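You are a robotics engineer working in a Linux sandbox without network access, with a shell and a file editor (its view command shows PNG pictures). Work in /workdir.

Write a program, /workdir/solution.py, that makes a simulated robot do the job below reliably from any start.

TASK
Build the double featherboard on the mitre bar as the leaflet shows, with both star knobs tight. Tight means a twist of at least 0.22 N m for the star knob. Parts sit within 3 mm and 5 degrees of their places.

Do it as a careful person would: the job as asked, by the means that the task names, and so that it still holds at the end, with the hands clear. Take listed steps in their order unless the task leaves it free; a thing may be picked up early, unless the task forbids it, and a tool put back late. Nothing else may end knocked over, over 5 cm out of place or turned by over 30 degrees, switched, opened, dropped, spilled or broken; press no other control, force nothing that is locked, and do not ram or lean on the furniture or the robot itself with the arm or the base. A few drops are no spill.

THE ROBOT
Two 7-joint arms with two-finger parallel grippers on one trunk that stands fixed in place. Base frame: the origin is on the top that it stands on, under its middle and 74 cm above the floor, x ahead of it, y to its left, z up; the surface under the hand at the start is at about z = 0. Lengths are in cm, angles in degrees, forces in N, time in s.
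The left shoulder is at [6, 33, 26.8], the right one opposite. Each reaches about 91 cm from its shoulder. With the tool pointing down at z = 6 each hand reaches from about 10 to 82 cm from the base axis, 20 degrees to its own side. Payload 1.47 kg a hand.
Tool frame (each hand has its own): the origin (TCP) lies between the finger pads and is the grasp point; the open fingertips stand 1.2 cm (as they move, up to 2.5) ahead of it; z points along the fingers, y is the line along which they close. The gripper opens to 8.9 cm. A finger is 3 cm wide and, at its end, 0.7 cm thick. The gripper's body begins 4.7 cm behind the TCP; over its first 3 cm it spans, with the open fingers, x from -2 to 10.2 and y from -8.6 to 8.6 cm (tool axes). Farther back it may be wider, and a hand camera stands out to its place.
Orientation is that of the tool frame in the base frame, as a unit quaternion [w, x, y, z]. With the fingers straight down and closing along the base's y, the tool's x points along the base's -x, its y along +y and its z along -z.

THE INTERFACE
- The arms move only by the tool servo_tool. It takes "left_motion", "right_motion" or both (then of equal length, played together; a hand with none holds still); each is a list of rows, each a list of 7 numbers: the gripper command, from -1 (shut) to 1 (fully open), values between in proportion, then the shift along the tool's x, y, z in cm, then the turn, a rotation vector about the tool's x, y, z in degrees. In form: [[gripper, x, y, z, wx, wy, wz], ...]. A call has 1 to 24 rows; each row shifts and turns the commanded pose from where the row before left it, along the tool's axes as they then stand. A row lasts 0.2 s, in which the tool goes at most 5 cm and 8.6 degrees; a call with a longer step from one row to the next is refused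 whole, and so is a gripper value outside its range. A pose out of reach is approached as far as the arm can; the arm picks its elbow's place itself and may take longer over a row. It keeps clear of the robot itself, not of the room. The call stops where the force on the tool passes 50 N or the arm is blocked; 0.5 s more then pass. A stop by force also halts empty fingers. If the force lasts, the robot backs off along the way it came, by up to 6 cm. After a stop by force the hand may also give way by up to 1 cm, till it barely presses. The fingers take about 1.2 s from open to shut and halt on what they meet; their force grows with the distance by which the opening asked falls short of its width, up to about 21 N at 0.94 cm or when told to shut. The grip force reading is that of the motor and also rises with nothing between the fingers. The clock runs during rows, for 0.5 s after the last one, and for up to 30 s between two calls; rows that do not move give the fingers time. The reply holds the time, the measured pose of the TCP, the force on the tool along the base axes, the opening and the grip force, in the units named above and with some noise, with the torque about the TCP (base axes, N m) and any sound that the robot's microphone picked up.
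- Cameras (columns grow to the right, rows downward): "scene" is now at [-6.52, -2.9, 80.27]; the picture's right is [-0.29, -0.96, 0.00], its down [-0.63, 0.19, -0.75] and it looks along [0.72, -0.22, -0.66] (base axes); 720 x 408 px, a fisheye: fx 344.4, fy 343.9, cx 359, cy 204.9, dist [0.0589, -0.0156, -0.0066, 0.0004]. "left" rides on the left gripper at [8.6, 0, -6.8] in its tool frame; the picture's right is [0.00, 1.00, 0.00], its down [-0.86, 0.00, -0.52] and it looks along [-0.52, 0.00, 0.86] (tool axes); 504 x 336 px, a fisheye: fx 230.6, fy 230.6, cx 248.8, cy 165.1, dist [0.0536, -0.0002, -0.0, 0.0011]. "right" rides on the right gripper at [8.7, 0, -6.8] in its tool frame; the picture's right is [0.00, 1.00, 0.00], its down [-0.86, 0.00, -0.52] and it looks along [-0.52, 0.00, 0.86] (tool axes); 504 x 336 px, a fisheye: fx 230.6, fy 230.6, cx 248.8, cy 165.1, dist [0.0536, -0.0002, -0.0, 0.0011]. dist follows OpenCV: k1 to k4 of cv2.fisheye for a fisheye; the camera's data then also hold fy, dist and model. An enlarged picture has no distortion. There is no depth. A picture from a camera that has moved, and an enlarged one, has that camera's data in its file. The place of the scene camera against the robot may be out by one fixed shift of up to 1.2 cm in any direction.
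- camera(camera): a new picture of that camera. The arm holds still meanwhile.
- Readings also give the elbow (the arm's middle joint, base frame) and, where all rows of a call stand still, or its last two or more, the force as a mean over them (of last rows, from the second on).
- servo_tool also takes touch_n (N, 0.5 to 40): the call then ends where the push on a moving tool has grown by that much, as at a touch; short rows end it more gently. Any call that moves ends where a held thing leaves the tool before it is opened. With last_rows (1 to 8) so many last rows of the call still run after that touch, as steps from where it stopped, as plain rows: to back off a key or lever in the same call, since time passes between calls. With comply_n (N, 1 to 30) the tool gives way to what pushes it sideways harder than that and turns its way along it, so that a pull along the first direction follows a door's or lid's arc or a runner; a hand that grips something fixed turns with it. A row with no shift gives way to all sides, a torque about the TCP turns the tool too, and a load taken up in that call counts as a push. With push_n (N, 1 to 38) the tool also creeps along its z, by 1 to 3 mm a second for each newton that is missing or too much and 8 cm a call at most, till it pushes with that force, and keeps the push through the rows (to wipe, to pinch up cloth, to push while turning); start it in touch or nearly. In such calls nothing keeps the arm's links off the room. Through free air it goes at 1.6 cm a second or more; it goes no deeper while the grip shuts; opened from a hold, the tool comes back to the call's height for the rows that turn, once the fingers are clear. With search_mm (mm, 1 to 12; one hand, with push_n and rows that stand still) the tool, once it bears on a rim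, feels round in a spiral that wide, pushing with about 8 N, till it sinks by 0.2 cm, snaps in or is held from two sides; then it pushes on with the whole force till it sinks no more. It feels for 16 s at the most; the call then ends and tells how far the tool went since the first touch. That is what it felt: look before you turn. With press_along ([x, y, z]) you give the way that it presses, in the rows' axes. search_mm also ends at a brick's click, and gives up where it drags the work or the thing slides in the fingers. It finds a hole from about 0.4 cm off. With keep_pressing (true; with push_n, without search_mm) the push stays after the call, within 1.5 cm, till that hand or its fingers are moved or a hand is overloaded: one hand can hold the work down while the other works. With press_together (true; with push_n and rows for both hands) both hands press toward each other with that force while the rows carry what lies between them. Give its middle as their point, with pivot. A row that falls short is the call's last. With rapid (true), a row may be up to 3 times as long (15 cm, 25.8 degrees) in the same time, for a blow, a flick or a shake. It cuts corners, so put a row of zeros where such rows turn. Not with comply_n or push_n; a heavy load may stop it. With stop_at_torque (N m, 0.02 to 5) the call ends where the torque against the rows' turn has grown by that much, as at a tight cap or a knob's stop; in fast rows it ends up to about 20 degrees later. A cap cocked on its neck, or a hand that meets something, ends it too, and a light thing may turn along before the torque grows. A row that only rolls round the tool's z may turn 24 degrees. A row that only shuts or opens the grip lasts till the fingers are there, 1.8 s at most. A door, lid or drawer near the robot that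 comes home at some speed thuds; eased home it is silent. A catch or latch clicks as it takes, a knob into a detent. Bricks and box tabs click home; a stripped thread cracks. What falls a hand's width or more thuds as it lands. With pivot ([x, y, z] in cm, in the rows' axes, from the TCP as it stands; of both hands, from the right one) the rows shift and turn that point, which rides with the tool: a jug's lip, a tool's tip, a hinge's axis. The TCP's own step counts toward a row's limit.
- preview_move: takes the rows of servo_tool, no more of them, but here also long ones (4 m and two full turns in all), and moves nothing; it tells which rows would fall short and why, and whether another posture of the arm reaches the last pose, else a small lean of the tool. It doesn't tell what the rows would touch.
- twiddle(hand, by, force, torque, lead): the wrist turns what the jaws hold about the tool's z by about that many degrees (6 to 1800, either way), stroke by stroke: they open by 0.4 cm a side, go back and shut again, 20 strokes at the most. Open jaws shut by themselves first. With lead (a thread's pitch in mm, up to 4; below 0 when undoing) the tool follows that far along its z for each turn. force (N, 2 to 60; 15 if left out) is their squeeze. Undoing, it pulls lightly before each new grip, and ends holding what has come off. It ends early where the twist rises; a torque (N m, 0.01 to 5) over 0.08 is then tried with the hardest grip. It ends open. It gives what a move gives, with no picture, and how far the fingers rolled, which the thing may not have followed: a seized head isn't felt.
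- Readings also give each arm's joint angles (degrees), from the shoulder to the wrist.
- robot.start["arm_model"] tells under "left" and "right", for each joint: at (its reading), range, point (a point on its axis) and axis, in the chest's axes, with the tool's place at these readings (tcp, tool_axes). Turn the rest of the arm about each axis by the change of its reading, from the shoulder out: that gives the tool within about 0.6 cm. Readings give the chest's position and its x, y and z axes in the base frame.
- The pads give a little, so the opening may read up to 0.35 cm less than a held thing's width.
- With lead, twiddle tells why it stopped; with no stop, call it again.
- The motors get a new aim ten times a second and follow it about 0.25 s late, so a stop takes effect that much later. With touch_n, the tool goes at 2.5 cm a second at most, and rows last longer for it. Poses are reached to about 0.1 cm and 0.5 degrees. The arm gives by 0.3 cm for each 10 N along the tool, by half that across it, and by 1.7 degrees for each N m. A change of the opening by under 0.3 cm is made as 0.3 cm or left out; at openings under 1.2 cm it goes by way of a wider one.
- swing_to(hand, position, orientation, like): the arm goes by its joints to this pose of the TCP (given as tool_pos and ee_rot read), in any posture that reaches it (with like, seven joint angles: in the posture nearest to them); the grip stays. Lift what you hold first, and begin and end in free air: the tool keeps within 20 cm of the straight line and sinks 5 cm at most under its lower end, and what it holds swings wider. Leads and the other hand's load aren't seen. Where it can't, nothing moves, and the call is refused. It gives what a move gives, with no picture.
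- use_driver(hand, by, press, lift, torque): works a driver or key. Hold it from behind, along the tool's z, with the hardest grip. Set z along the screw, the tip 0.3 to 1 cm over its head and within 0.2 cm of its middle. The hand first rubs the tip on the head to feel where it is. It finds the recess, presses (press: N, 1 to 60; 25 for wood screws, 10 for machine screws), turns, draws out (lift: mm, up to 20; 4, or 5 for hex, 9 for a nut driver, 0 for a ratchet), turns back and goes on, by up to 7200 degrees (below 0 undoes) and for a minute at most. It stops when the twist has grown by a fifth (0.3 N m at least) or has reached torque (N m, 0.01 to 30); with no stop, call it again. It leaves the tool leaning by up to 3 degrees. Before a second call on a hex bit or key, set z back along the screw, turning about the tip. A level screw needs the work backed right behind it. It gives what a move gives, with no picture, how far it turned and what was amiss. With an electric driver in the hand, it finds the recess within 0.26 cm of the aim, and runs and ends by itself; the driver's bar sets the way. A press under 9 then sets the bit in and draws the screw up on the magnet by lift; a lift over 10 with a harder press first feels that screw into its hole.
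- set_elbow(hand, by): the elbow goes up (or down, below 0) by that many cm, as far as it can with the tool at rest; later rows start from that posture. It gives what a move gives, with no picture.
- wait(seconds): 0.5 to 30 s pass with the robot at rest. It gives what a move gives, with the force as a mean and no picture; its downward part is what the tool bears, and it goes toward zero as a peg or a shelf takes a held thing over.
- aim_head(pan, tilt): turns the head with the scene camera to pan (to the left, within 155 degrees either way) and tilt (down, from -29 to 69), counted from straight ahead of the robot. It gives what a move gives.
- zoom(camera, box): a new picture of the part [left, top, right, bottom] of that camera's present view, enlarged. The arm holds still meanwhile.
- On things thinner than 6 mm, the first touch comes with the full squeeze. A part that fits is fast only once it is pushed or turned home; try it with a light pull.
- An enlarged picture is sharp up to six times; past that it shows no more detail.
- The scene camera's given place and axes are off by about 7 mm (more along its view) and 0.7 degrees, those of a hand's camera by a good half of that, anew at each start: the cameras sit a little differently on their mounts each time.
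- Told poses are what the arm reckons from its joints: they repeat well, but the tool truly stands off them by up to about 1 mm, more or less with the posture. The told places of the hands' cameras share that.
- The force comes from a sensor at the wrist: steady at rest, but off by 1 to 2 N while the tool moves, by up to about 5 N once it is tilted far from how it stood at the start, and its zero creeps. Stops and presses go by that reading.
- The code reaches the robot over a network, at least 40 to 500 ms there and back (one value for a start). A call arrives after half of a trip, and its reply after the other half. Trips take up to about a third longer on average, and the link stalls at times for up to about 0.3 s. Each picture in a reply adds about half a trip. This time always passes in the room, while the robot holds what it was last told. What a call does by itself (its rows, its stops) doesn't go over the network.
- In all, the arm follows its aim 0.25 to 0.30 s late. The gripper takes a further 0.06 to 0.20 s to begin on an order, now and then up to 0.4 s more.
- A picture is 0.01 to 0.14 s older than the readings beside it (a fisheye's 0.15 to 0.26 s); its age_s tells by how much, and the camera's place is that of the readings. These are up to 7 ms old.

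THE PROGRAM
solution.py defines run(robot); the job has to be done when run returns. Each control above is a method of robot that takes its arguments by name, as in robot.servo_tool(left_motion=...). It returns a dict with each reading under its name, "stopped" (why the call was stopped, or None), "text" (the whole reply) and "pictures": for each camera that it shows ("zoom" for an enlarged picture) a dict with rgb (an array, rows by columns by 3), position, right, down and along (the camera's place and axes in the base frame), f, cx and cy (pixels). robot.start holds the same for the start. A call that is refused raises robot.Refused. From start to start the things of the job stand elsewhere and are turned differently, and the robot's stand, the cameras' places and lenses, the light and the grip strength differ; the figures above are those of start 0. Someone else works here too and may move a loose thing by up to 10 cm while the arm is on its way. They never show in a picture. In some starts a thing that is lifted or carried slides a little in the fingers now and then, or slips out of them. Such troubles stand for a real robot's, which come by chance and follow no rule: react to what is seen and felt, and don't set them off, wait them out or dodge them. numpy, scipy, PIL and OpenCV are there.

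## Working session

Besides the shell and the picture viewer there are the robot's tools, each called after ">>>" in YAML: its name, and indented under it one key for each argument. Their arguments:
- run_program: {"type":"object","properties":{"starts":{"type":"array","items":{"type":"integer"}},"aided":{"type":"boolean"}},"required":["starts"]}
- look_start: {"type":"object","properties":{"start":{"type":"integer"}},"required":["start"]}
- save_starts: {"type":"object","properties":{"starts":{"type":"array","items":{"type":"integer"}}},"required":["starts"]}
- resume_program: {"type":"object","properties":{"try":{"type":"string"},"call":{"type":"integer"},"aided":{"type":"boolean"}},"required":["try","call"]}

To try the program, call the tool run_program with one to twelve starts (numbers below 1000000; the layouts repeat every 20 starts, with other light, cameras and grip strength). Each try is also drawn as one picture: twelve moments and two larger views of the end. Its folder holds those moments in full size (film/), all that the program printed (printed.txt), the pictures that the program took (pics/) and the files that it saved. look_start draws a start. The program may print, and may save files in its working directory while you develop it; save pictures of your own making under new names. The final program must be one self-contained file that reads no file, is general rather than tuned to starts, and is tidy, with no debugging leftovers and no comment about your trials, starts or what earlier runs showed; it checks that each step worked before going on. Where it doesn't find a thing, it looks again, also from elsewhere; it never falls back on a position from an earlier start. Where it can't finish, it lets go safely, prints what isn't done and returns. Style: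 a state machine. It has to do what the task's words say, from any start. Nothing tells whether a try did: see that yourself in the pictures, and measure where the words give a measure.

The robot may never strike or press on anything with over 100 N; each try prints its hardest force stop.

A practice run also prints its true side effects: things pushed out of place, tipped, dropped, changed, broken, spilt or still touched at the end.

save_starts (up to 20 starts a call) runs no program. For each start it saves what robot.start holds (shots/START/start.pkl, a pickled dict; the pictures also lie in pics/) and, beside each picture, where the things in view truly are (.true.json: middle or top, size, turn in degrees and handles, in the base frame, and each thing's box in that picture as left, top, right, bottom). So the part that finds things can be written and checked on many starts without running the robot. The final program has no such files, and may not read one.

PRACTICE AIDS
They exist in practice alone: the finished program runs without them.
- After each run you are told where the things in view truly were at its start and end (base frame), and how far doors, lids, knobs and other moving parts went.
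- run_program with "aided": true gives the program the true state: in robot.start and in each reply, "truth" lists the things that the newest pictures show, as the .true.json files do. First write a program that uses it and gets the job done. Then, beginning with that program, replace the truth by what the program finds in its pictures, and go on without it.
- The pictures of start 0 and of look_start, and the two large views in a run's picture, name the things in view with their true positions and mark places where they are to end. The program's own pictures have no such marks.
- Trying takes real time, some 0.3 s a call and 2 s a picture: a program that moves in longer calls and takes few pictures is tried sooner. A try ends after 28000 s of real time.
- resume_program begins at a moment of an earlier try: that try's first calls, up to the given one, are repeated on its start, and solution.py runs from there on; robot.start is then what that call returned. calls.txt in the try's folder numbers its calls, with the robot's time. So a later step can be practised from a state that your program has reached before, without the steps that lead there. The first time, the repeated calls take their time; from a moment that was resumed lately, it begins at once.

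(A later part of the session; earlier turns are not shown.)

```bash
cd /workdir; cat src/4_arm.py src/5_bench.py
```

```text
# ---------------------------------------------------------------- the arms

TRAVEL_Z = 20.0
CLEAR_Z = 15.0      # with the TCP this high, the fingers are over everything on the board
FULL_OPENING = 8.88
WRIST_LENGTH = 30.0
ELBOW_LIMIT = 26.0
JOINT_MARGINS = np.array([8, 8, 8, 5, 8, 8, 8])


class Setback(Exception):
    """A step did not work out; the state machine looks again and retries."""


def fingertips(opening):
    """How far the fingertips stand ahead of the TCP."""
    return float(np.interp(opening, (0, 2.4, 3.6, 4.4, 5.6, 7.1, 8.9),
                           (2.38, 2.47, 2.40, 2.33, 2.12, 1.80, 1.18)))


def finger_corners(tool, opening):
    return apply(tool, [(x, y * (opening / 2 + 0.7), fingertips(opening))
                        for x in (-1.5, 1.5) for y in (-1, 1)])


def hand_clearance(tool, opening, obstacles):
    """The least distance between the gripper and the points in obstacles."""
    tip, half = fingertips(opening), opening / 2
    boxes = (((-1.5, half, tip - 1.6), (1.5, half + 0.8, tip)),
             ((-1.5, half, tip - 4.0), (1.5, half + 1.8, tip - 1.6)),
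             ((-1.5, half, -4.7), (1.5, half + 4.2, tip - 4.0)),
             ((-2.5, 0.0, -12.0), (2.5, 8.6, -4.7)),
             ((-5.5, 0.0, -30.0), (5.5, 6.0, -10.0)),
             ((6.5, 0.0, -12.0), (10.4, 2.0, -4.7)))
    points = apply(inverse(tool), obstacles)
    points[:, 1] = np.abs(points[:, 1])
    gaps = [np.maximum(low - points, points - high) for low, high in boxes]
    return min(float((np.linalg.norm(np.maximum(gap, 0), axis=1) + np.minimum(gap.max(1), 0)).min())
               for gap in gaps)


class Arm:
    """One arm with its gripper and camera. aim follows the pose that it was last sent to."""

    def __init__(self, robot, side):
        self.robot, self.side = robot, side
        self.outward = 1.0 if side == "left" else -1.0
        self.reading = robot.start
        self.model = robot.start["arm_model"][side]
        self.chest = frame(np.array(robot.start["chest axes"]).T, robot.start["chest position"])
        self.lens = View(robot.start["pictures"][side])
        self.camera = inverse(self.tool) @ self.lens.told
        self.mount = np.eye(4)
        self.aim = self.tool
        self.command = 1.0
        self.still = False
        self.bumps = 0
        self.bar = None

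    def value(self, name):
        return np.array(self.reading[f"{self.side}_{name}"], float)

    @property
    def tool(self):
        w, x, y, z = self.value("ee_rot")
        return frame(Rotation.from_quat([x, y, z, w]).as_matrix(), self.value("tool_pos"))

    @property
    def opening(self):
        return float(self.value("gripper_width"))

    def holds(self, kind):
        return self.command < -0.9 and -0.4 < self.opening - kind.width < (0.6 if kind is KNOB else 0.2)

    def loaded(self):
        """Whether anything at all is between the shut fingers."""
        if self.command > -0.9:
            return False
        self.rest(3)    # ends at once if the part has just left the fingers
        self.rest(5)
        return self.opening > 0.2

    def call(self, control, **arguments):
        self.still = False
        self.reading = getattr(self.robot, control)(**arguments)
        self.bumps += "blocked" in (self.reading["stopped"] or "")
        return self.reading["stopped"]

    def servo(self, rows, **options):
        rows = [[self.command, *map(float, row)] for row in rows]
        return self.call("servo_tool", **{f"{self.side}_motion": rows}, **options)

    def rest(self, rows=2):
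        self.servo(np.zeros((rows, 6)))
        self.still = True

    def jaws(self, opening):
        command = float(np.clip(2 * opening / FULL_OPENING - 1, -1, 1))
        if command != self.command or abs(self.opening - opening) > 0.4:
            self.command = command
            self.rest(1)

    def twiddle(self, **arguments):
        stopped = self.call("twiddle", hand=self.side, **arguments)
        self.aim = self.tool
        self.command = -1.0 if self.value("finger_force") > 5 else 2 * self.opening / FULL_OPENING - 1
        return stopped

    def move(self, target, speed=15.0, **options):
        """Goes to target in a straight line; returns why it stopped short, if it did."""
        start = self.aim
        shift, turn = target[:3, 3] - start[:3, 3], turn_of(inverse(start) @ target)
        count = int(np.ceil(max(np.linalg.norm(shift) / (0.2 * speed), np.linalg.norm(turn) / 8, 1)))
        rows = [np.r_[shift @ (start @ pose(turn=turn * i / count))[:3, :3], turn] / count
                for i in range(count)]
        for first in range(0, count, 24):
            stopped = self.servo(rows[first:first + 24], **options)
            if stopped:
                share = (self.tool[:3, 3] - start[:3, 3]) @ shift / max(shift @ shift, 1e-6)
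                self.aim = shifted(start, share * shift) @ pose(turn=np.clip(share, 0, 1) * turn)
                self.follow_tool(0.0)
                return stopped
        self.aim = target
        self.follow_tool(0.0 if options else 0.25)
        return None

    def follow_tool(self, gain):
        """Keeps aim true: it follows the readings slowly, and at once if they are far off."""
        step = np.r_[self.tool[:3, 3] - self.aim[:3, 3], turn_of(self.tool @ inverse(self.aim))]
        lost = np.linalg.norm(step[:3]) > 0.6 or np.linalg.norm(step[3:]) > 2.0
        self.aim = nudged(self.aim, step * (1.0 if lost else gain))

    def go(self, target, speed=15.0):
        """A move through free air."""
        stopped = self.move(target, speed)
        if stopped or np.linalg.norm(self.tool[:3, 3] - target[:3, 3]) > 0.6:
            raise Setback(f"the {self.side} arm fell short: {stopped or 'out of reach'}")

    def way_to(self, target):
        """Poses that lead to target, about the vertical the way round that the wrist allows."""
        change = wrapped(yaw_of(target) - yaw_of(self.aim))
        if abs(self.value("joint angles")[6] + self.outward * change) > 165:
            change -= 360 * np.sign(change)
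        turns = np.linspace(0, change, 2 + int(abs(change) / 170))[1:-1]
        return [nudged(self.aim, (0, 0, 0, 0, 0, turn)) for turn in turns] + [target]

    def rise(self, z, speed=12.0):
        if self.aim[2, 3] < z - 0.1:
            self.move(at_height(self.aim, z), speed)

    def chain(self, angles):
        """The tool's pose and the elbow's position at these joint angles."""
        model, links = self.model, [self.chest]
        for point, axis, change in zip(model["point"], model["axis"], angles - np.array(model["at"])):
            links.append(links[-1] @ turned_about(point, np.multiply(axis, change)))
        return (links[7] @ frame(np.array(model["tool_axes"]).T, model["tcp"]),
                apply(links[3], model["point"][3]))

    def posture(self, target):
        """Joint angles for target with the elbow up and inboard, or None if out of reach."""
        def misses(angles):
            tool, elbow = self.chain(angles)
            return np.r_[tool[:3, 3] - target[:3, 3], turn_of(inverse(tool) @ target),
                         0.1 * max(0.0, self.outward * elbow[1] - ELBOW_LIMIT),
                         0.002 * angles[2] + 0.1 * max(0.0, angles[2] - 45)]

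        reach = target[:3, 3] - apply(self.chest, self.model["point"][0])
        bearing = -self.outward * np.degrees(np.arctan2(reach[1], reach[0]))
        roll = wrapped(bearing + self.outward * yaw_of(target) + 180)
        limits = np.array(self.model["range"]) + JOINT_MARGINS[:, None] * (1, -1)
        start = np.clip([bearing, 0, 10, 130, 0, 55, roll], limits[:, 0] + 1, limits[:, 1] - 1)
        result = least_squares(misses, start, bounds=limits.T, ftol=1e-4, max_nfev=40)
        return result.x if np.abs(result.fun[:6]).max() < 0.2 and result.x[3] > 45 else None

    def reaches(self, target):
        return all(self.posture(at) is not None for at in (target, at_height(target, TRAVEL_Z)))

    def swing(self, target):
        """Goes to target with the elbow kept inboard; in a straight line if the swing is refused."""
        angles = self.posture(target)
        if angles is None:
            raise Setback(f"the {self.side} arm does not reach there")
        x, y, z, w = Rotation.from_matrix(target[:3, :3]).as_quat()
        try:
            stopped = self.call("swing_to", hand=self.side, position=target[:3, 3].tolist(),
                                orientation=[w, x, y, z], like=angles.tolist())
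        except self.robot.Refused:
            for waypoint in self.way_to(target):
                self.go(waypoint)
            return
        self.aim = self.tool if stopped else target
        self.follow_tool(0.25)
        if stopped:
            raise Setback(f"the {self.side} arm's swing was stopped: {stopped}")

    def travel(self, target):
        """Takes the hand up, over and down to target."""
        way = np.linalg.norm(target[:3, 3] - self.aim[:3, 3])
        turn = angle_between(self.aim, target)
        if way < 6 and turn < 20 and min(target[2, 3], self.aim[2, 3]) > CLEAR_Z:
            if way > 0.3 or turn > 1:
                self.go(target)
            return
        self.rise(TRAVEL_Z)
        self.swing(at_height(target, max(TRAVEL_Z, target[2, 3])))
        if target[2, 3] < TRAVEL_Z:
            self.go(target)

    def look(self, points, margin=0.5):
        """An enlarged picture of the points and what lies within margin of them."""
        if not self.still:
            self.rest()
        around = np.vstack([np.eye(3), -np.eye(3)]) * margin
        points = (np.asarray(points)[:, None] + around).reshape(-1, 3)
        camera = self.tool @ self.camera    # placed by the same readings that the arm moves by
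        picture = self.robot.zoom(camera=self.side, box=zoom_box(self.lens, camera @ self.mount, points))
        return View({**picture["pictures"]["zoom"], "position": camera[:3, 3]}, self.mount)


class Head:
    """The scene camera."""

    def __init__(self, robot):
        self.robot = robot
        self.mount = np.eye(4)
        self.lens = None

    def turn(self, pan, tilt):
        self.robot.aim_head(pan=pan, tilt=tilt)
        self.lens = View(self.robot.camera(camera="scene")["pictures"]["scene"])

    def look(self, box):
        frame_box = zoom_box(self.lens, self.lens.told @ self.mount, box_corners(box))
        return View(self.robot.zoom(camera="scene", box=frame_box)["pictures"]["zoom"], self.mount)


# ---------------------------------------------------------------- the bench

BOARD = (-10.0, -39.0, 22.0, 39.0)      # the kit board, from the bar in its cradle
LOW_CARRY = BOARD_TOP + 4.3
STUD_TIP = BOARD_TOP + STUD_TOP
MAX_TILT = 35.0                         # a part that leans more has to be stood up first
MAX_LEAN = 62.0                         # leaning more, the wrist would meet the board
PARKING = 27.0                          # an idle hand waits this far to its side of the bar's middle
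MAX_OVERHANG = 0.45                     # fingertips farther below a part would meet the stack too soon


@dataclass
class Grasp:
    tool: np.ndarray
    opening: float

    @property
    def near(self):
        return self.tool @ pose((0, 0, -3.5))

    @property
    def over(self):
        return at_height(self.near, TRAVEL_Z)

    def clearance_on_way(self, obstacles):
        down = np.linspace(self.over[:3, 3], self.near[:3, 3], 12)
        way = np.vstack([down, np.linspace(self.near[:3, 3], self.tool[:3, 3], 4)]) - self.tool[:3, 3]
        return hand_clearance(self.tool, self.opening, (obstacles - way[:, None]).reshape(-1, 3))

    def resembles(self, other):
        return apart(self.tool, other.tool) < 1.5 and angle_between(self.tool, other.tool) < 25


def holds_on(part, best_yaw):
    """Ways to take a part: the fingertips' pose, a point that they must pass, and a cost."""
    kind, place = part.kind, part.place
    tilt = tilt_of(place)
    if tilt <= MAX_TILT:
        first = 90 if kind.period else best_yaw - yaw_of(place)
        yaws = first + np.arange(0, 360, min(kind.period, 180) or 15)
        offsets = (0, 0.9, -0.9, 2.5, -2.5) if kind.long else (0, 0.9, -0.9)
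        for yaw, lean, offset in product(yaws, (0, 10, -10, 20, -20), offsets):
            tips = pointing_down((kind.grip_x, 0, kind.grip_z), yaw) @ leaning(lean) @ pose((offset, 0, 0))
            yield place @ tips, apply(place, (kind.grip_x, 0, kind.height)), abs(lean) / 60 + abs(offset) / 6
        return
    if tilt > 180 - MAX_TILT:
        yaws = yaw_of(place) + 90 + np.arange(0, 360, kind.period or 30)
    else:
        heading = np.degrees(np.arctan2(-place[1, 2], -place[0, 2]))
        yaws = (heading, heading + 180) if kind.reversible else (heading,)
    for yaw, ease in product(yaws, (0, 10, 20, 30)):
        lean = ease - np.clip(tilt - MAX_LEAN, 0, 20)
        yield pointing_down(part.middle, yaw) @ leaning(lean) @ pose((0.6, 0, 0.7)), part.middle, ease / 30


class Bench:
    """What is known to lie where, and where that leaves room for a hand."""

    def __init__(self):
        self.bar = None
        self.todo = leaflet_steps()
        self.fitted = []
        self.loose = []
        self.stands = []
        self.last_seen = {}
        self.false_leads = []
        self.failed_grasps = []

    def work_yaw(self, arm):
        """The fingers close across the bar, with the camera on the inner side."""
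        return yaw_of(self.bar) + 90 * arm.outward

    def halves(self):
        x, y = self.bar[:2, 3]
        return [(x + BOARD[0] - 5, y + low, x + BOARD[2] + 2, y + low + 48) for low in (-45, -3)]

    def stack(self):
        return [Sighting(step.kind, self.bar @ step.place, 1.0) for step in self.fitted]

    def floors_in(self, box):
        """The heights to which a part may have fallen, each with its share of box."""
        yield BOARD_TOP, box
        for hull in (apply(one.place, one.kind.hull) for one in self.stack() if one.kind.long):
            low, high = np.maximum(box[:2], hull.min(0)[:2]), np.minimum(box[2:], hull.max(0)[:2])
            if all(low < high):
                yield hull[:, 2].max(), (*low, *high)

    def loose_in(self, view, kinds, box, fallen=False):
        """The parts of these kinds that show in box and are neither look-alikes nor fitted."""
        alike = {step.kind for step in self.todo if any(step.kind.resembles(kind) for kind in kinds)}
        found = [one for kind in alike
                 for one in sightings(view, kind, box, BOARD_TOP + np.array(kind.rests))]
        for kind, (height, share) in product(kinds, self.floors_in(box) if fallen else ()):
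            found += strays(view, kind, share, height, self.floor_under)
        found = [one for one in found if not any(map(one.agrees_with, self.false_leads))]
        return [one for one in distinct(view, found) if one.kind in kinds and not any(
            one.kind.resembles(other.kind) and seem_apart(view, one, other) < 1.0 for other in self.stack())]

    def add(self, found):
        self.loose += [one for one in found if not any(
            other.kind is one.kind and apart(one.place, other.place) < 2 for other in self.loose)]

    def note_fall(self, part):
        """Expects a part that left the fingers to lie right below, and puts it first in line."""
        part.place = level(*part.place[:2, 3], self.floor_under(part.middle), yaw_of(part.place))
        part.match = part.tint = 1.0
        self.last_seen[part.kind], self.false_leads = part.place, []

    def add_stand(self, part):
        if part.flat and abs(part.place[2, 3] - BOARD_TOP - part.kind.rests[0]) < 0.1:
            self.stands += [apply(part.place, outline[:, :3]) for outline in part.kind.stand]

    def floor_under(self, point):
        """The height of what lies highest there: the stack, the kit board or the table."""
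        x, y, _ = apply(inverse(self.bar), point)
        tops = [BOARD_TOP + step.seat + step.kind.height for step in self.fitted
                if step.kind.long and step.kind.covers(x, y)]
        return max(tops, default=BOARD_TOP if BOARD[0] < x < BOARD[2] and BOARD[1] < y < BOARD[3] else 0.0)

    def obstacles(self, part):
        """Points on the cradle, the studs, the stands and all parts but this one."""
        points = [polygon(rectangle(2.9, 12.0), 0.8, 0.4)]
        points += [segment((0, y, 0), (0, y, STUD_TOP), 0.4) for y in STUDS]
        if part.kind.lowest(part.place) < BOARD_TOP - 0.8:
            points.append(polygon([BOARD[:2], BOARD[2:0:-1], BOARD[2:], BOARD[::3]], 0.0, 0.5))
        return np.vstack([apply(self.bar, np.vstack(points)[:, :3]), *self.stands] + [
            apply(one.place, one.kind.solid) for one in self.stack() + self.loose if one is not part])

    def within_reach(self, arm, tool):
        """Whether the arm gets there clear of the leaflet, the other hand and whatever stands beside."""
        x, y, _ = apply(inverse(self.bar) @ tool, [(0, 0, 0), (0, 0, -WRIST_LENGTH), arm.camera[:3, 3]]).T
        return (x.max() < BOARD[2] and np.abs(y).max() < BOARD[3] + 12
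                and (-arm.outward * y).max() < PARKING - 10 and arm.reaches(tool))

    def view_of(self, arm, part):
        """A pose from which the hand's camera sees the part, as near as may be to that of the grasp."""
        with suppress(Setback):
            return self.grasp_for(arm, part).over
        return pointing_down((*part.middle[:2], TRAVEL_Z + 3), self.work_yaw(arm))

    def grasp_for(self, arm, part):
        """The grasp within reach that has a good hold and leaves the most room round the hand."""
        kind, best_yaw = part.kind, self.work_yaw(arm)
        floor = min(self.floor_under(part.middle), kind.lowest(part.place) + 0.3) + 0.05
        deepest = max(floor, kind.lowest(part.place) - MAX_OVERHANG)
        obstacles = self.obstacles(part)
        obstacles = obstacles[obstacles[:, 2] > floor]
        closest = obstacles[np.argsort(np.linalg.norm(obstacles - part.middle, axis=1))[:900]]
        options = []
        for (tips, point, cost), extra in product(holds_on(part, best_yaw), (1.6, 0.9)):
            tool, opening = tips @ pose((0, 0, -fingertips(kind.width))), kind.width + extra
            lowest = min(finger_corners(tool, gap)[:, 2].min() for gap in (kind.width, opening))
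            grasp = Grasp(shifted(tool, max(deepest - lowest, 0) * UP), opening)
            overlap = fingertips(kind.width) - apply(inverse(grasp.tool), point)[2]
            room = hand_clearance(grasp.tool, opening, closest)
            if overlap > 0.12 and room > 0:
                cost += abs(wrapped(yaw_of(tool) - best_yaw)) / 400 - min(room, 0.6)
                cost += 0.5 * sum(map(grasp.resembles, self.failed_grasps))
                if kind is WASHER:    # pinched where it overhangs, it flips away
                    cost += 0.5 * any(self.floor_under(part.middle + side * tool[:3, 1]) < floor - 0.4
                                      for side in (-1.3, 1.3))
                options.append((cost - min(overlap, 0.5) - extra / 7, grasp))
        for _, grasp in sorted(options, key=lambda option: option[0]):
            if grasp.clearance_on_way(obstacles) > 0 and self.within_reach(arm, grasp.tool):
                return grasp
        raise Setback(f"the {arm.side} hand cannot get at the {kind.name}")

    def route(self, part, goal):
        """How far a part can be carried low on its way to goal, and the height that clears the rest."""
        obstacles = self.obstacles(part)
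        way = np.linspace((0, 0), goal[:2, 3] - part.place[:2, 3], 20)
        gaps = np.linalg.norm(part.place[:2, 3] + way[:, None] - obstacles[:, :2], axis=2)
        heights = ((gaps < part.kind.radius + 5) * obstacles[:, 2]).max(1) + 1.4
        low = max(np.argmax(heights > LOW_CARRY) - 1, 0)
        return np.r_[way[low], 0], max(heights.max(), STUD_TIP + 1.5)

    def rest_for(self, arm, part, grip):
        """The tool pose that puts a held part on a free spot, as upright as the hand can lean."""
        kind, obstacles = part.kind, self.obstacles(part)
        lean = np.degrees(np.arctan2(grip[0, 2], -grip[2, 2]))
        lean = np.clip(wrapped(lean - 50, 180 if kind.reversible else 360) + 50, -20, MAX_LEAN)
        spots = apply(self.bar, [(x, y, 0) for x in np.arange(BOARD[0] + 4, BOARD[2] - 3, 2.0)
                                 for y in np.arange(BOARD[1] + 4, BOARD[3] - 3, 2.0)])
        for point in sorted(spots, key=lambda point: np.linalg.norm(point - part.middle)):
            for turn in (0,) if kind.long else (0, 30, -30, 60, -60):
                tool = pointing_down((0, 0, 0), self.work_yaw(arm) + turn) @ leaning(lean)
                anchor = np.r_[apply(tool @ grip, kind.middle)[:2], kind.lowest(tool @ grip)]
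                tool = shifted(tool, point - anchor)
                hull = apply(tool @ grip, kind.hull[::3])
                if (all(self.floor_under(corner) == BOARD_TOP for corner in hull)
                        and np.linalg.norm(hull[:, None, :2] - obstacles[:, :2], axis=2).min() > 2.0
                        and hand_clearance(tool, kind.width + 1.6, obstacles) > 0.8
                        and self.within_reach(arm, tool)):
                    return tool
        raise Setback(f"there is no free spot for the {kind.name}")
```

```bash
cd /workdir; cat dev/f.py; ls runs/040_start6317; cat runs/040_start6317/printed.txt | head -60; wc runs/040_start6317/log.txt runs/040_start6317/trace.txt; cat dev/show.sh
```

```text
_SEEN=set(); _K=[0]
def _bias(job):
    key=len(job.bench.fitted)
    if key in _SEEN: return
    _SEEN.add(key); a=np.radians(40+100*key)
    job.arm.bar=shifted(job.arm.bar,(0.42*np.cos(a),0.42*np.sin(a),0)); _note('BIAS',job.arm.bar)
_FAULTS['carry']=_bias
_DOWN={0,2,3,4,6,8}
def _down(job):
    key=len(job.bench.fitted)
    if key in _DOWN and job.misses and abs(job.bench.bar[1,3]+3)<1:
        _DOWN.discard(key); raise Setback('FORCED set-down')
_FAULTS['enter']=_down
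calls.txt
film
film.png
job_117.pkl
job_156.pkl
job_192.pkl
job_224.pkl
job_266.pkl
job_295.pkl
job_330.pkl
job_367.pkl
job_405.pkl
job_422.pkl
job_442.pkl
job_462.pkl
job_48.pkl
job_482.pkl
job_502.pkl
job_522.pkl
job_542.pkl
job_562.pkl
job_582.pkl
job_602.pkl
job_622.pkl
job_88.pkl
log.txt
pics
printed.txt
solution.py
state.pkl
trace.txt
FORCED set-down
FORCED set-down
FORCED set-down
FORCED set-down
the clamp strap sticks on the studs
the clamp strap sticks on the studs
the studs are not where they were
the studs are not where they were
the studs are not where they were
the studs are not where they were
the studs are not where they were
the studs are not where they were
the studs are not where they were
the studs are not where they were
the studs are not where they were
the studs are not where they were
the studs are not where they were
the studs are not where they were
not done: clamp strap, thick washer, thick washer, star knob, star knob
max left elbow y 33.3
  2047  16692 113873 runs/040_start6317/log.txt
   777  23792 138144 runs/040_start6317/trace.txt
  2824  40484 252017 total
#!/bin/bash
# compact log of a run
d=$(ls -d /workdir/runs/$1* | head -1)
grep -v "resting <.*\[[-0-9.]*\]$\|studs <\| held <\| sunk \|> carry\|> grasp\|> lower\|> enter\|> approach\|> verify\|> recover\|> choose\|calibrated" $d/log.txt | sed "s/{'fallen': True}/F/; s/-0\.0 /0 /g; s/ 0\.0 / 0 /g; s/|0\.0 /|0 /g" | cut -c1-${2:-170}
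```

```bash
cd /workdir; grep -n "sticks" runs/040_start6317/log.txt; n=$(grep -n "sticks" runs/040_start6317/log.txt | head -1 | cut -d: -f1); sed -n "$((n-90)),$((n+60))p" runs/040_start6317/log.txt | grep -v "resting <" | cut -c1-200
```

```text
235:#358 the clamp strap sticks on the studs
331:#396 the clamp strap sticks on the studs
  #205 held <-0.03 -0.01 2.80|0.1 0.0 -75.6> <-0.02 -0.02 2.81|-0.1 0.4 -75.6> 0.88 spacer ref
#205 > carry 
#210 > enter 
  #212 held <-0.03 -0.02 2.80|-0.1 0.4 -75.6> <-0.03 -0.01 2.80|0.0 0.5 -75.6> 0.86 spacer 
  #214 sunk 9.35 seat 4.53 False [0.10 0.00 0.10]
#214 > lower 
  #215 sunk 4.98 seat 4.53 False [0.20 -0.10 0.20]
  #216 sunk 4.55 seat 4.53 True [0.00 -0.20 0.40]
#216 > verify 
  #223 verify <0.08 0.05 -0.04|0.0 0.0 0.0> 0.65 absent: [0.06]
#223 spacer fitted
  #224 studs <28.54 -2.97 2.00|0.0 0.0 -0.1> True [-4.50 4.50] 0.86
#224 > choose maple comb
  #230 studs <28.68 -3.08 2.00|0.0 0.0 0.6> True [-4.50 4.50] 0.88
#230 > approach 
  #234 loose  [maple <40.58 -27.38 1.97|0.0 0.0 -2.6> m0.98 t1.58]
#239 > grasp 
  #243 held <0.02 -1.22 2.37|0.1 -0.1 90.1> <0.05 -1.17 2.39|-0.1 -0.7 90.5> 0.96 maple  ref
#243 > carry 
  #243 BIAS <29.08 -3.22 2.00|0.0 0.0 0.6>
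#248 > enter 
  #250 held <0.02 -1.17 2.37|-0.1 -0.7 90.5> <0.01 -1.16 2.40|-0.0 -1.0 90.6> 0.92 maple  
  #252 sunk 10.00 seat 6.73 True [0.00 -0.60 0.60]
#252 > miss 
#253 > sight_stud 
  #256 studs <28.85 -3.15 2.00|0.0 0.0 0.6> True [4.50] 0.94
#256 > enter 
#256 FORCED set-down
#256 > recover 
#258 > set_down 
  #258 rest_for <38.95 -20.17 4.42|-0.5 0.5 89.4>
#266 > choose maple comb
#266 > approach 
  #269 loose  [maple <37.89 -20.21 1.96|0.0 0.0 0.7> m0.98 t1.31]
#274 > grasp 
  #278 held <0.00 -1.23 2.30|-0.3 -0.1 90.0> <0.06 -1.17 2.37|-0.3 -0.8 90.5> 0.97 maple  ref
#278 > carry 
#281 > enter 
  #283 held <0.00 -1.17 2.31|-0.3 -0.8 90.5> <-0.00 -1.16 2.33|-0.3 -1.0 90.6> 0.92 maple  
  #285 sunk 9.45 seat 6.73 False [-0.10 -0.90 -0.50]
#285 > lower 
  #286 sunk 7.13 seat 6.73 False [0.00 -0.40 -0.60]
  #287 sunk 6.63 seat 6.73 True [0.20 -0.50 0.50]
#287 > verify 
  #294 verify <-0.00 0.02 -0.02|0.0 0.0 -0.1> 0.86 absent: [0.14]
#294 maple comb fitted
  #295 studs <28.77 -3.08 2.00|0.0 0.0 0.6> True [-4.50 4.50] 0.80
#295 > choose clamp strap
#295 > approach 
  #299 loose  [clamp <40.29 -3.12 2.21|0.0 0.0 0.6> m0.97 t1.00]
#305 > grasp 
  #309 held <0.03 0.00 2.09|0.0 0.1 90.2> <-0.04 0.03 2.13|0.2 0.5 90.5> 0.93 clamp  ref
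#309 > carry 
  #309 BIAS <28.84 -2.66 2.00|0.0 0.0 0.6>
#312 > enter 
  #314 held <0.02 0.03 2.09|0.2 0.5 90.5> <0.01 0.03 2.09|0.1 0.6 90.5> 0.83 clamp  
  #316 sunk 9.85 seat 8.33 True [0.30 -0.50 0.50]
#316 > miss 
#317 > sight_stud 
  #320 studs <28.65 -2.91 2.00|0.0 0.0 0.6> True [4.50] 0.97
#320 > enter 
#320 FORCED set-down
#320 > recover 
#322 > set_down 
  #322 rest_for <36.90 -16.13 4.09|0.4 -0.4 89.4>
#330 > choose clamp strap
#330 > approach 
  #333 loose  [clamp <37.00 -16.56 1.86|0.0 0.0 0.6> m0.93 t1.01]
#338 > grasp 
  #342 held <-0.04 -0.11 2.96|-0.3 0.2 90.0> <0.13 -0.03 2.91|-1.9 -1.5 90.8> 0.84 clamp  ref
#342 > carry 
#345 > enter 
  #347 held <0.07 -0.03 2.96|-1.9 -1.5 90.8> <0.07 0.00 3.06|-1.2 -0.9 90.7> 0.83 clamp  
  #349 sunk 9.64 seat 8.33 True [0.30 -0.30 1.10]
#349 > lower 
  #350 sunk 9.57 seat 8.33 True [0.60 -0.30 0.10]
  #352 held <0.07 0.00 3.06|-1.2 -0.9 90.7> <0.07 0.01 3.02|-1.4 -1.4 90.6> 0.84 clamp  
  #353 sunk 9.60 seat 8.33 True [0.00 -0.50 0.50]
  #355 held <0.07 0.01 3.02|-1.4 -1.4 90.6> <0.07 0.01 3.01|-1.5 -1.3 90.7> 0.85 clamp  
  #356 sunk 9.61 seat 8.33 True [0.20 -0.70 0.50]
  #358 held <0.07 0.01 3.01|-1.5 -1.3 90.7> <0.08 0.01 3.01|-1.5 -1.3 90.7> 0.85 clamp  
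#358 the clamp strap sticks on the studs
#358 > recover 
#360 > verify 
  #367 verify <0.09 -0.01 -0.00|0.0 0.0 -0.3> 0.39 absent: [0.04]
#367 > choose clamp strap
  #368 studs <28.57 -2.92 2.00|0.0 0.0 0.2> True [-4.50 4.50] 0.50
#368 > approach 
  #371 loose  []
```

```bash
cd /workdir; sed -n "293,380p" runs/040_start6317/log.txt | grep -v "resting <" | cut -c1-200; sed -n 330,372p runs/040_start6317/trace.txt | cut -c1-220; cat dev/truth.py
```

```text
  #371 loose {'fallen': True} [clamp <28.62 -2.80 9.61|-0.3 0.8 0.3> m0.88 t1.05]
#376 > grasp 
  #380 held <0.02 -0.03 2.14|0.0 0.4 90.1> <0.01 0.02 2.13|-0.3 -0.2 90.7> 0.85 clamp  ref
#380 > carry 
#383 > enter 
  #385 held <0.02 0.02 2.14|-0.3 -0.2 90.7> <0.02 0.02 2.14|-0.2 -0.2 90.7> 0.87 clamp  
  #387 sunk 9.77 seat 8.33 True [0.10 -0.30 1.00]
#387 > lower 
  #388 sunk 9.73 seat 8.33 True [-0.30 -0.40 0.90]
  #390 held <0.02 0.02 2.14|-0.2 -0.2 90.7> <0.02 0.02 2.13|-0.2 -0.7 90.7> 0.87 clamp  
  #391 sunk 9.74 seat 8.33 True [-0.20 -0.30 0.80]
  #393 held <0.02 0.02 2.13|-0.2 -0.7 90.7> <0.01 0.02 2.14|0.0 -1.2 90.6> 0.86 clamp  
  #394 sunk 9.72 seat 8.33 True [0.10 -0.10 0.30]
  #396 held <0.01 0.02 2.14|0.0 -1.2 90.6> <0.01 0.03 2.13|0.1 -1.5 90.6> 0.86 clamp  
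#396 the clamp strap sticks on the studs
#396 > recover 
#398 > verify 
  #405 verify <0.08 0.03 0.01|0.0 0.0 -0.2> 0.37 absent: [0.04]
#405 > choose clamp strap
  #406 studs <28.57 -2.92 2.00|0.0 0.0 0.2> False [-4.50 4.50] 0.43
  #411 studs <28.57 -2.92 2.00|0.0 0.0 0.2> False [-4.50 4.50] 0.28
  #416 studs <28.57 -2.92 2.00|0.0 0.0 0.2> False [-4.50 4.50] 0.36
#416 the studs are not where they were
#416 > recover 
#416 > survey 
  #422 loose  [star k<30.09 -23.56 2.04|0.0 0.0 -0.0> m0.80 t1.01 star k<30.17 -31.24 2.04|0.0 0.0 0.5> m0.79 t0.78 clamp <32.97 -3.83 2.80|0.0 0.0 0.3> m0.71 t0.98]
  #422 loose  [thick <25.67 17.36 2.01|0.0 0.0 0.0> m0.89 t1.14 thick <25.60 23.53 2.01|0.0 0.0 0.0> m0.87 t0.95 clamp <32.98 -2.08 2.80|0.0 0.0 0.4> m0.71 t1.01]
275 servo_tool right 449.9 [39.1, -20.05, 7.77] F [0.3, -0.5, 0.0] T [0.09, 0.05, 0.0] w 7.2 e -29.5 j4 151.6 j7 -76.7 g 0.1  
276 servo_tool right 452.4 [39.1, -20.06, 4.33] F [0.4, -0.4, 0.1] T [0.07, 0.06, -0.01] w 7.2 e -31.2 j4 152.7 j7 -69.1 g 0.0  
277 servo_tool right 454.4 [39.07, -20.08, 4.3] F [0.2, -0.6, 0.9] T [0.04, 0.02, 0.0] w 5.6 e -31.2 j4 152.8 j7 -69.1 g 26.7  
278 zoom {'camera': 'right', 'box': [134, 29, 345, 323]}
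   truth [('walnut comb', [29.7, -3.8, 3.7], -90.0, 0), ('maple comb', [39.1, -20.6, 2.8], -89.0, 0), ('clamp strap', [40.5, -3.0, 3.2], -90.0, 0), ('spacer', [28.5, -7.4, 5.6], -90.0, 0), ('thick washer', [25.0, 17.0, 3
279 servo_tool right 456.0 [39.06, -20.06, 5.88] F [0.5, -0.4, -0.8] T [0.08, 0.08, -0.01] w 5.6 e -30.29 j4 152.5 j7 -73.2 g 27.2  
280 servo_tool right 457.9 [39.06, -20.1, 13.99] F [0.6, -0.3, -0.9] T [0.06, 0.11, -0.01] w 5.6 e -27.61 j4 147.6 j7 -83.0 g 27.3  
281 servo_tool right 460.6 [29.95, -3.2, 14.07] F [0.4, -0.3, -0.7] T [0.07, 0.07, -0.01] w 5.6 e -27.2 j4 142.1 j7 -57.3 g 27.0  
282 servo_tool right 461.6 [29.96, -3.25, 14.06] F [0.5, -0.4, -0.7] T [0.09, 0.08, -0.01] w 5.6 e -27.2 j4 142.2 j7 -57.4 g 27.0  
283 zoom {'camera': 'right', 'box': [134, 27, 345, 324]}
   truth [('walnut comb', [29.7, -3.8, 3.7], -90.0, 0), ('maple comb', [29.8, -3.7, 12.6], -89.0, 1), ('clamp strap', [40.5, -3.0, 3.2], -90.0, 0), ('spacer', [28.5, -7.4, 5.6], -90.0, 0), ('thick washer', [25.0, 17.0, 3
284 servo_tool right 462.8 [29.98, -3.21, 13.56] F [0.3, -0.4, -0.7] T [0.08, 0.05, -0.01] w 5.6 e -27.18 j4 142.5 j7 -56.5 g 27.0  
285 servo_tool right 466.1 [30.02, -3.22, 11.77] F [-0.1, -0.9, -0.5] T [0.08, 0.08, -0.03] w 5.6 e -27.01 j4 143.9 j7 -55.7 g 27.3  
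286 servo_tool right 467.8 [29.97, -3.23, 9.45] F [0.0, -0.4, -0.6] T [0.05, 0.05, -0.02] w 5.6 e -27.3 j4 145.5 j7 -51.8 g 27.4  
287 servo_tool right 470.4 [29.95, -3.22, 8.95] F [0.2, -0.5, 0.5] T [0.03, 0.04, -0.01] w 5.6 e -27.39 j4 145.8 j7 -50.3 g 27.2 stopped in row 9 (right hand): the force on the tool changed by as much as was asked; the c
288 servo_tool right 471.7 [29.95, -3.22, 8.95] F [0.3, -0.5, -0.1] T [0.1, 0.05, -0.01] w 6.78 e -27.39 j4 145.8 j7 -50.3 g 0.0  
289 servo_tool right 472.6 [29.95, -3.22, 8.95] F [0.3, -0.5, 0.0] T [0.09, 0.06, 0.0] w 6.78 e -27.39 j4 145.8 j7 -50.3 g 0.0  
290 servo_tool right 474.4 [29.92, -3.18, 16.0] F [0.5, -0.4, -0.3] T [0.08, 0.08, -0.01] w 6.85 e -27.39 j4 140.5 j7 -58.2 g 0.2  
291 servo_tool right 475.7 [29.9, -3.18, 15.98] F [0.4, -0.3, -0.3] T [0.06, 0.07, -0.01] w 8.9 e -27.39 j4 140.5 j7 -58.1 g 0.1  
292 servo_tool right 476.6 [28.84, -3.18, 15.96] F [0.3, -0.3, -0.1] T [0.07, 0.05, -0.01] w 8.9 e -27.5 j4 141.3 j7 -57.5 g 0.0  
293 servo_tool right 477.7 [28.85, -3.18, 15.96] F [0.4, -0.3, 0.0] T [0.06, 0.05, -0.01] w 8.9 e -27.5 j4 141.3 j7 -57.5 g 0.0  
294 zoom {'camera': 'right', 'box': [207, 32, 324, 252]}
   truth [('walnut comb', [29.7, -3.7, 3.7], -90.0, 0), ('maple comb', [29.8, -3.7, 7.5], -90.0, 1), ('clamp strap', [40.5, -3.0, 3.2], -90.0, 0), ('spacer', [28.5, -7.3, 5.6], -90.0, 0), ('thick washer', [25.0, 17.0, 3.
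295 zoom {'camera': 'right', 'box': [212, 77, 280, 244]}
   truth [('walnut comb', [29.7, -3.7, 3.7], -90.0, 0), ('maple comb', [29.8, -3.7, 7.5], -90.0, 1), ('clamp strap', [40.5, -3.0, 3.2], -90.0, 0), ('spacer', [28.5, -7.3, 5.6], -90.0, 0), ('thick washer', [25.0, 17.0, 3.
296 servo_tool right 479.9 [28.81, -3.21, 19.96] F [0.3, -0.4, 0.0] T [0.08, 0.05, -0.01] w 8.9 e -27.6 j4 137.5 j7 -59.0 g 0.0  
297 swing_to right 483.6 [41.57, -3.25, 20.01] F [0.4, -0.3, 0.0] T [0.07, 0.07, -0.01] w 8.9 e -27.2 j4 121.0 j7 -56.3 g 0.1  
298 servo_tool right 484.6 [41.6, -3.27, 20.01] F [0.3, -0.4, 0.1] T [0.08, 0.05, -0.01] w 8.9 e -27.2 j4 121.0 j7 -56.4 g 0.0  
299 zoom {'camera': 'right', 'box': [210, 32, 284, 184]}
   truth [('walnut comb', [29.7, -3.7, 3.7], -90.0, 0), ('maple comb', [29.8, -3.7, 7.5], -90.0, 1), ('clamp strap', [40.5, -3.0, 3.2], -90.0, 0), ('spacer', [28.5, -7.3, 5.6], -90.0, 0), ('thick washer', [25.0, 17.0, 3.
300 servo_tool right 486.2 [40.29, -3.16, 20.02] F [0.3, -0.7, 0.0] T [0.11, 0.06, -0.02] w 8.9 e -26.61 j4 122.8 j7 -57.7 g 0.0  
301 servo_tool right 487.9 [40.29, -3.14, 20.02] F [0.4, -0.4, -0.1] T [0.08, 0.06, -0.01] w 4.03 e -26.61 j4 122.8 j7 -57.7 g 0.1  
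302 servo_tool right 489.1 [40.35, -3.13, 15.0] F [0.4, -0.4, 0.0] T [0.07, 0.05, -0.01] w 4.03 e -24.02 j4 126.6 j7 -61.4 g 0.0  
303 servo_tool right 492.6 [40.29, -3.15, 8.03] F [0.3, -0.4, 0.0] T [0.07, 0.06, -0.01] w 4.03 e -18.9 j4 129.7 j7 -70.6 g 0.1  
304 servo_tool right 493.7 [40.3, -3.11, 7.99] F [0.4, -0.3, -0.2] T [0.07, 0.06, -0.01] w 4.03 e -18.91 j4 129.7 j7 -70.7 g 0.1  
305 zoom {'camera': 'right', 'box': [205, 61, 285, 257]}
   truth [('walnut comb', [29.7, -3.7, 3.7], -90.0, 0), ('maple comb', [29.8, -3.7, 7.5], -90.0, 1), ('clamp strap', [40.5, -3.0, 3.2], -90.0, 0), ('spacer', [28.5, -7.3, 5.6], -90.0, 0), ('thick washer', [25.0, 17.0, 3.
306 servo_tool right 495.2 [40.49, -3.01, 8.43] F [0.1, -0.4, -0.2] T [0.07, 0.03, -0.01] w 4.03 e -19.0 j4 129.1 j7 -70.3 g 0.1  
307 servo_tool right 497.7 [40.49, -3.02, 4.89] F [0.2, -0.4, 0.0] T [0.08, 0.03, 0.0] w 4.03 e -16.92 j4 129.5 j7 -74.1 g 0.0  
308 servo_tool right 499.0 [40.48, -3.02, 4.89] F [0.0, -0.5, 0.1] T [0.09, 0.06, 0.0] w 2.4 e -16.92 j4 129.5 j7 -74.1 g 27.7  
309 zoom {'camera': 'right', 'box': [188, 71, 299, 300]}
   truth [('walnut comb', [29.7, -3.7, 3.7], -90.0, 0), ('maple comb', [29.8, -3.7, 7.5], -90.0, 1), ('clamp strap', [40.5, -3.0, 3.2], -89.0, 0), ('spacer', [28.5, -7.3, 5.6], -90.0, 0), ('thick washer', [25.0, 17.0, 3.
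310 servo_tool right 500.6 [40.43, -2.98, 6.39] F [0.2, -0.4, -0.7] T [0.08, 0.04, -0.01] w 2.4 e -17.59 j4 129.4 j7 -72.8 g 28.1  
import re,sys,glob
seen={}
for l in open(glob.glob('/workdir/runs/%s*'%sys.argv[1])[0]+'/trace.txt'):
    if re.match(r'\d+ ',l): n=l.split()[0]
    elif 'truth' in l:
        for x in eval(l.split('truth')[1]):
            if any(k in x[0] for k in sys.argv[2:]):
                key=(x[0],tuple(round(v/0.6) for v in x[1]),round(x[3]/5))
                if key not in seen: seen[key]=1; print(n,x[0][:6],*x[1:],end='; ')
print()
```

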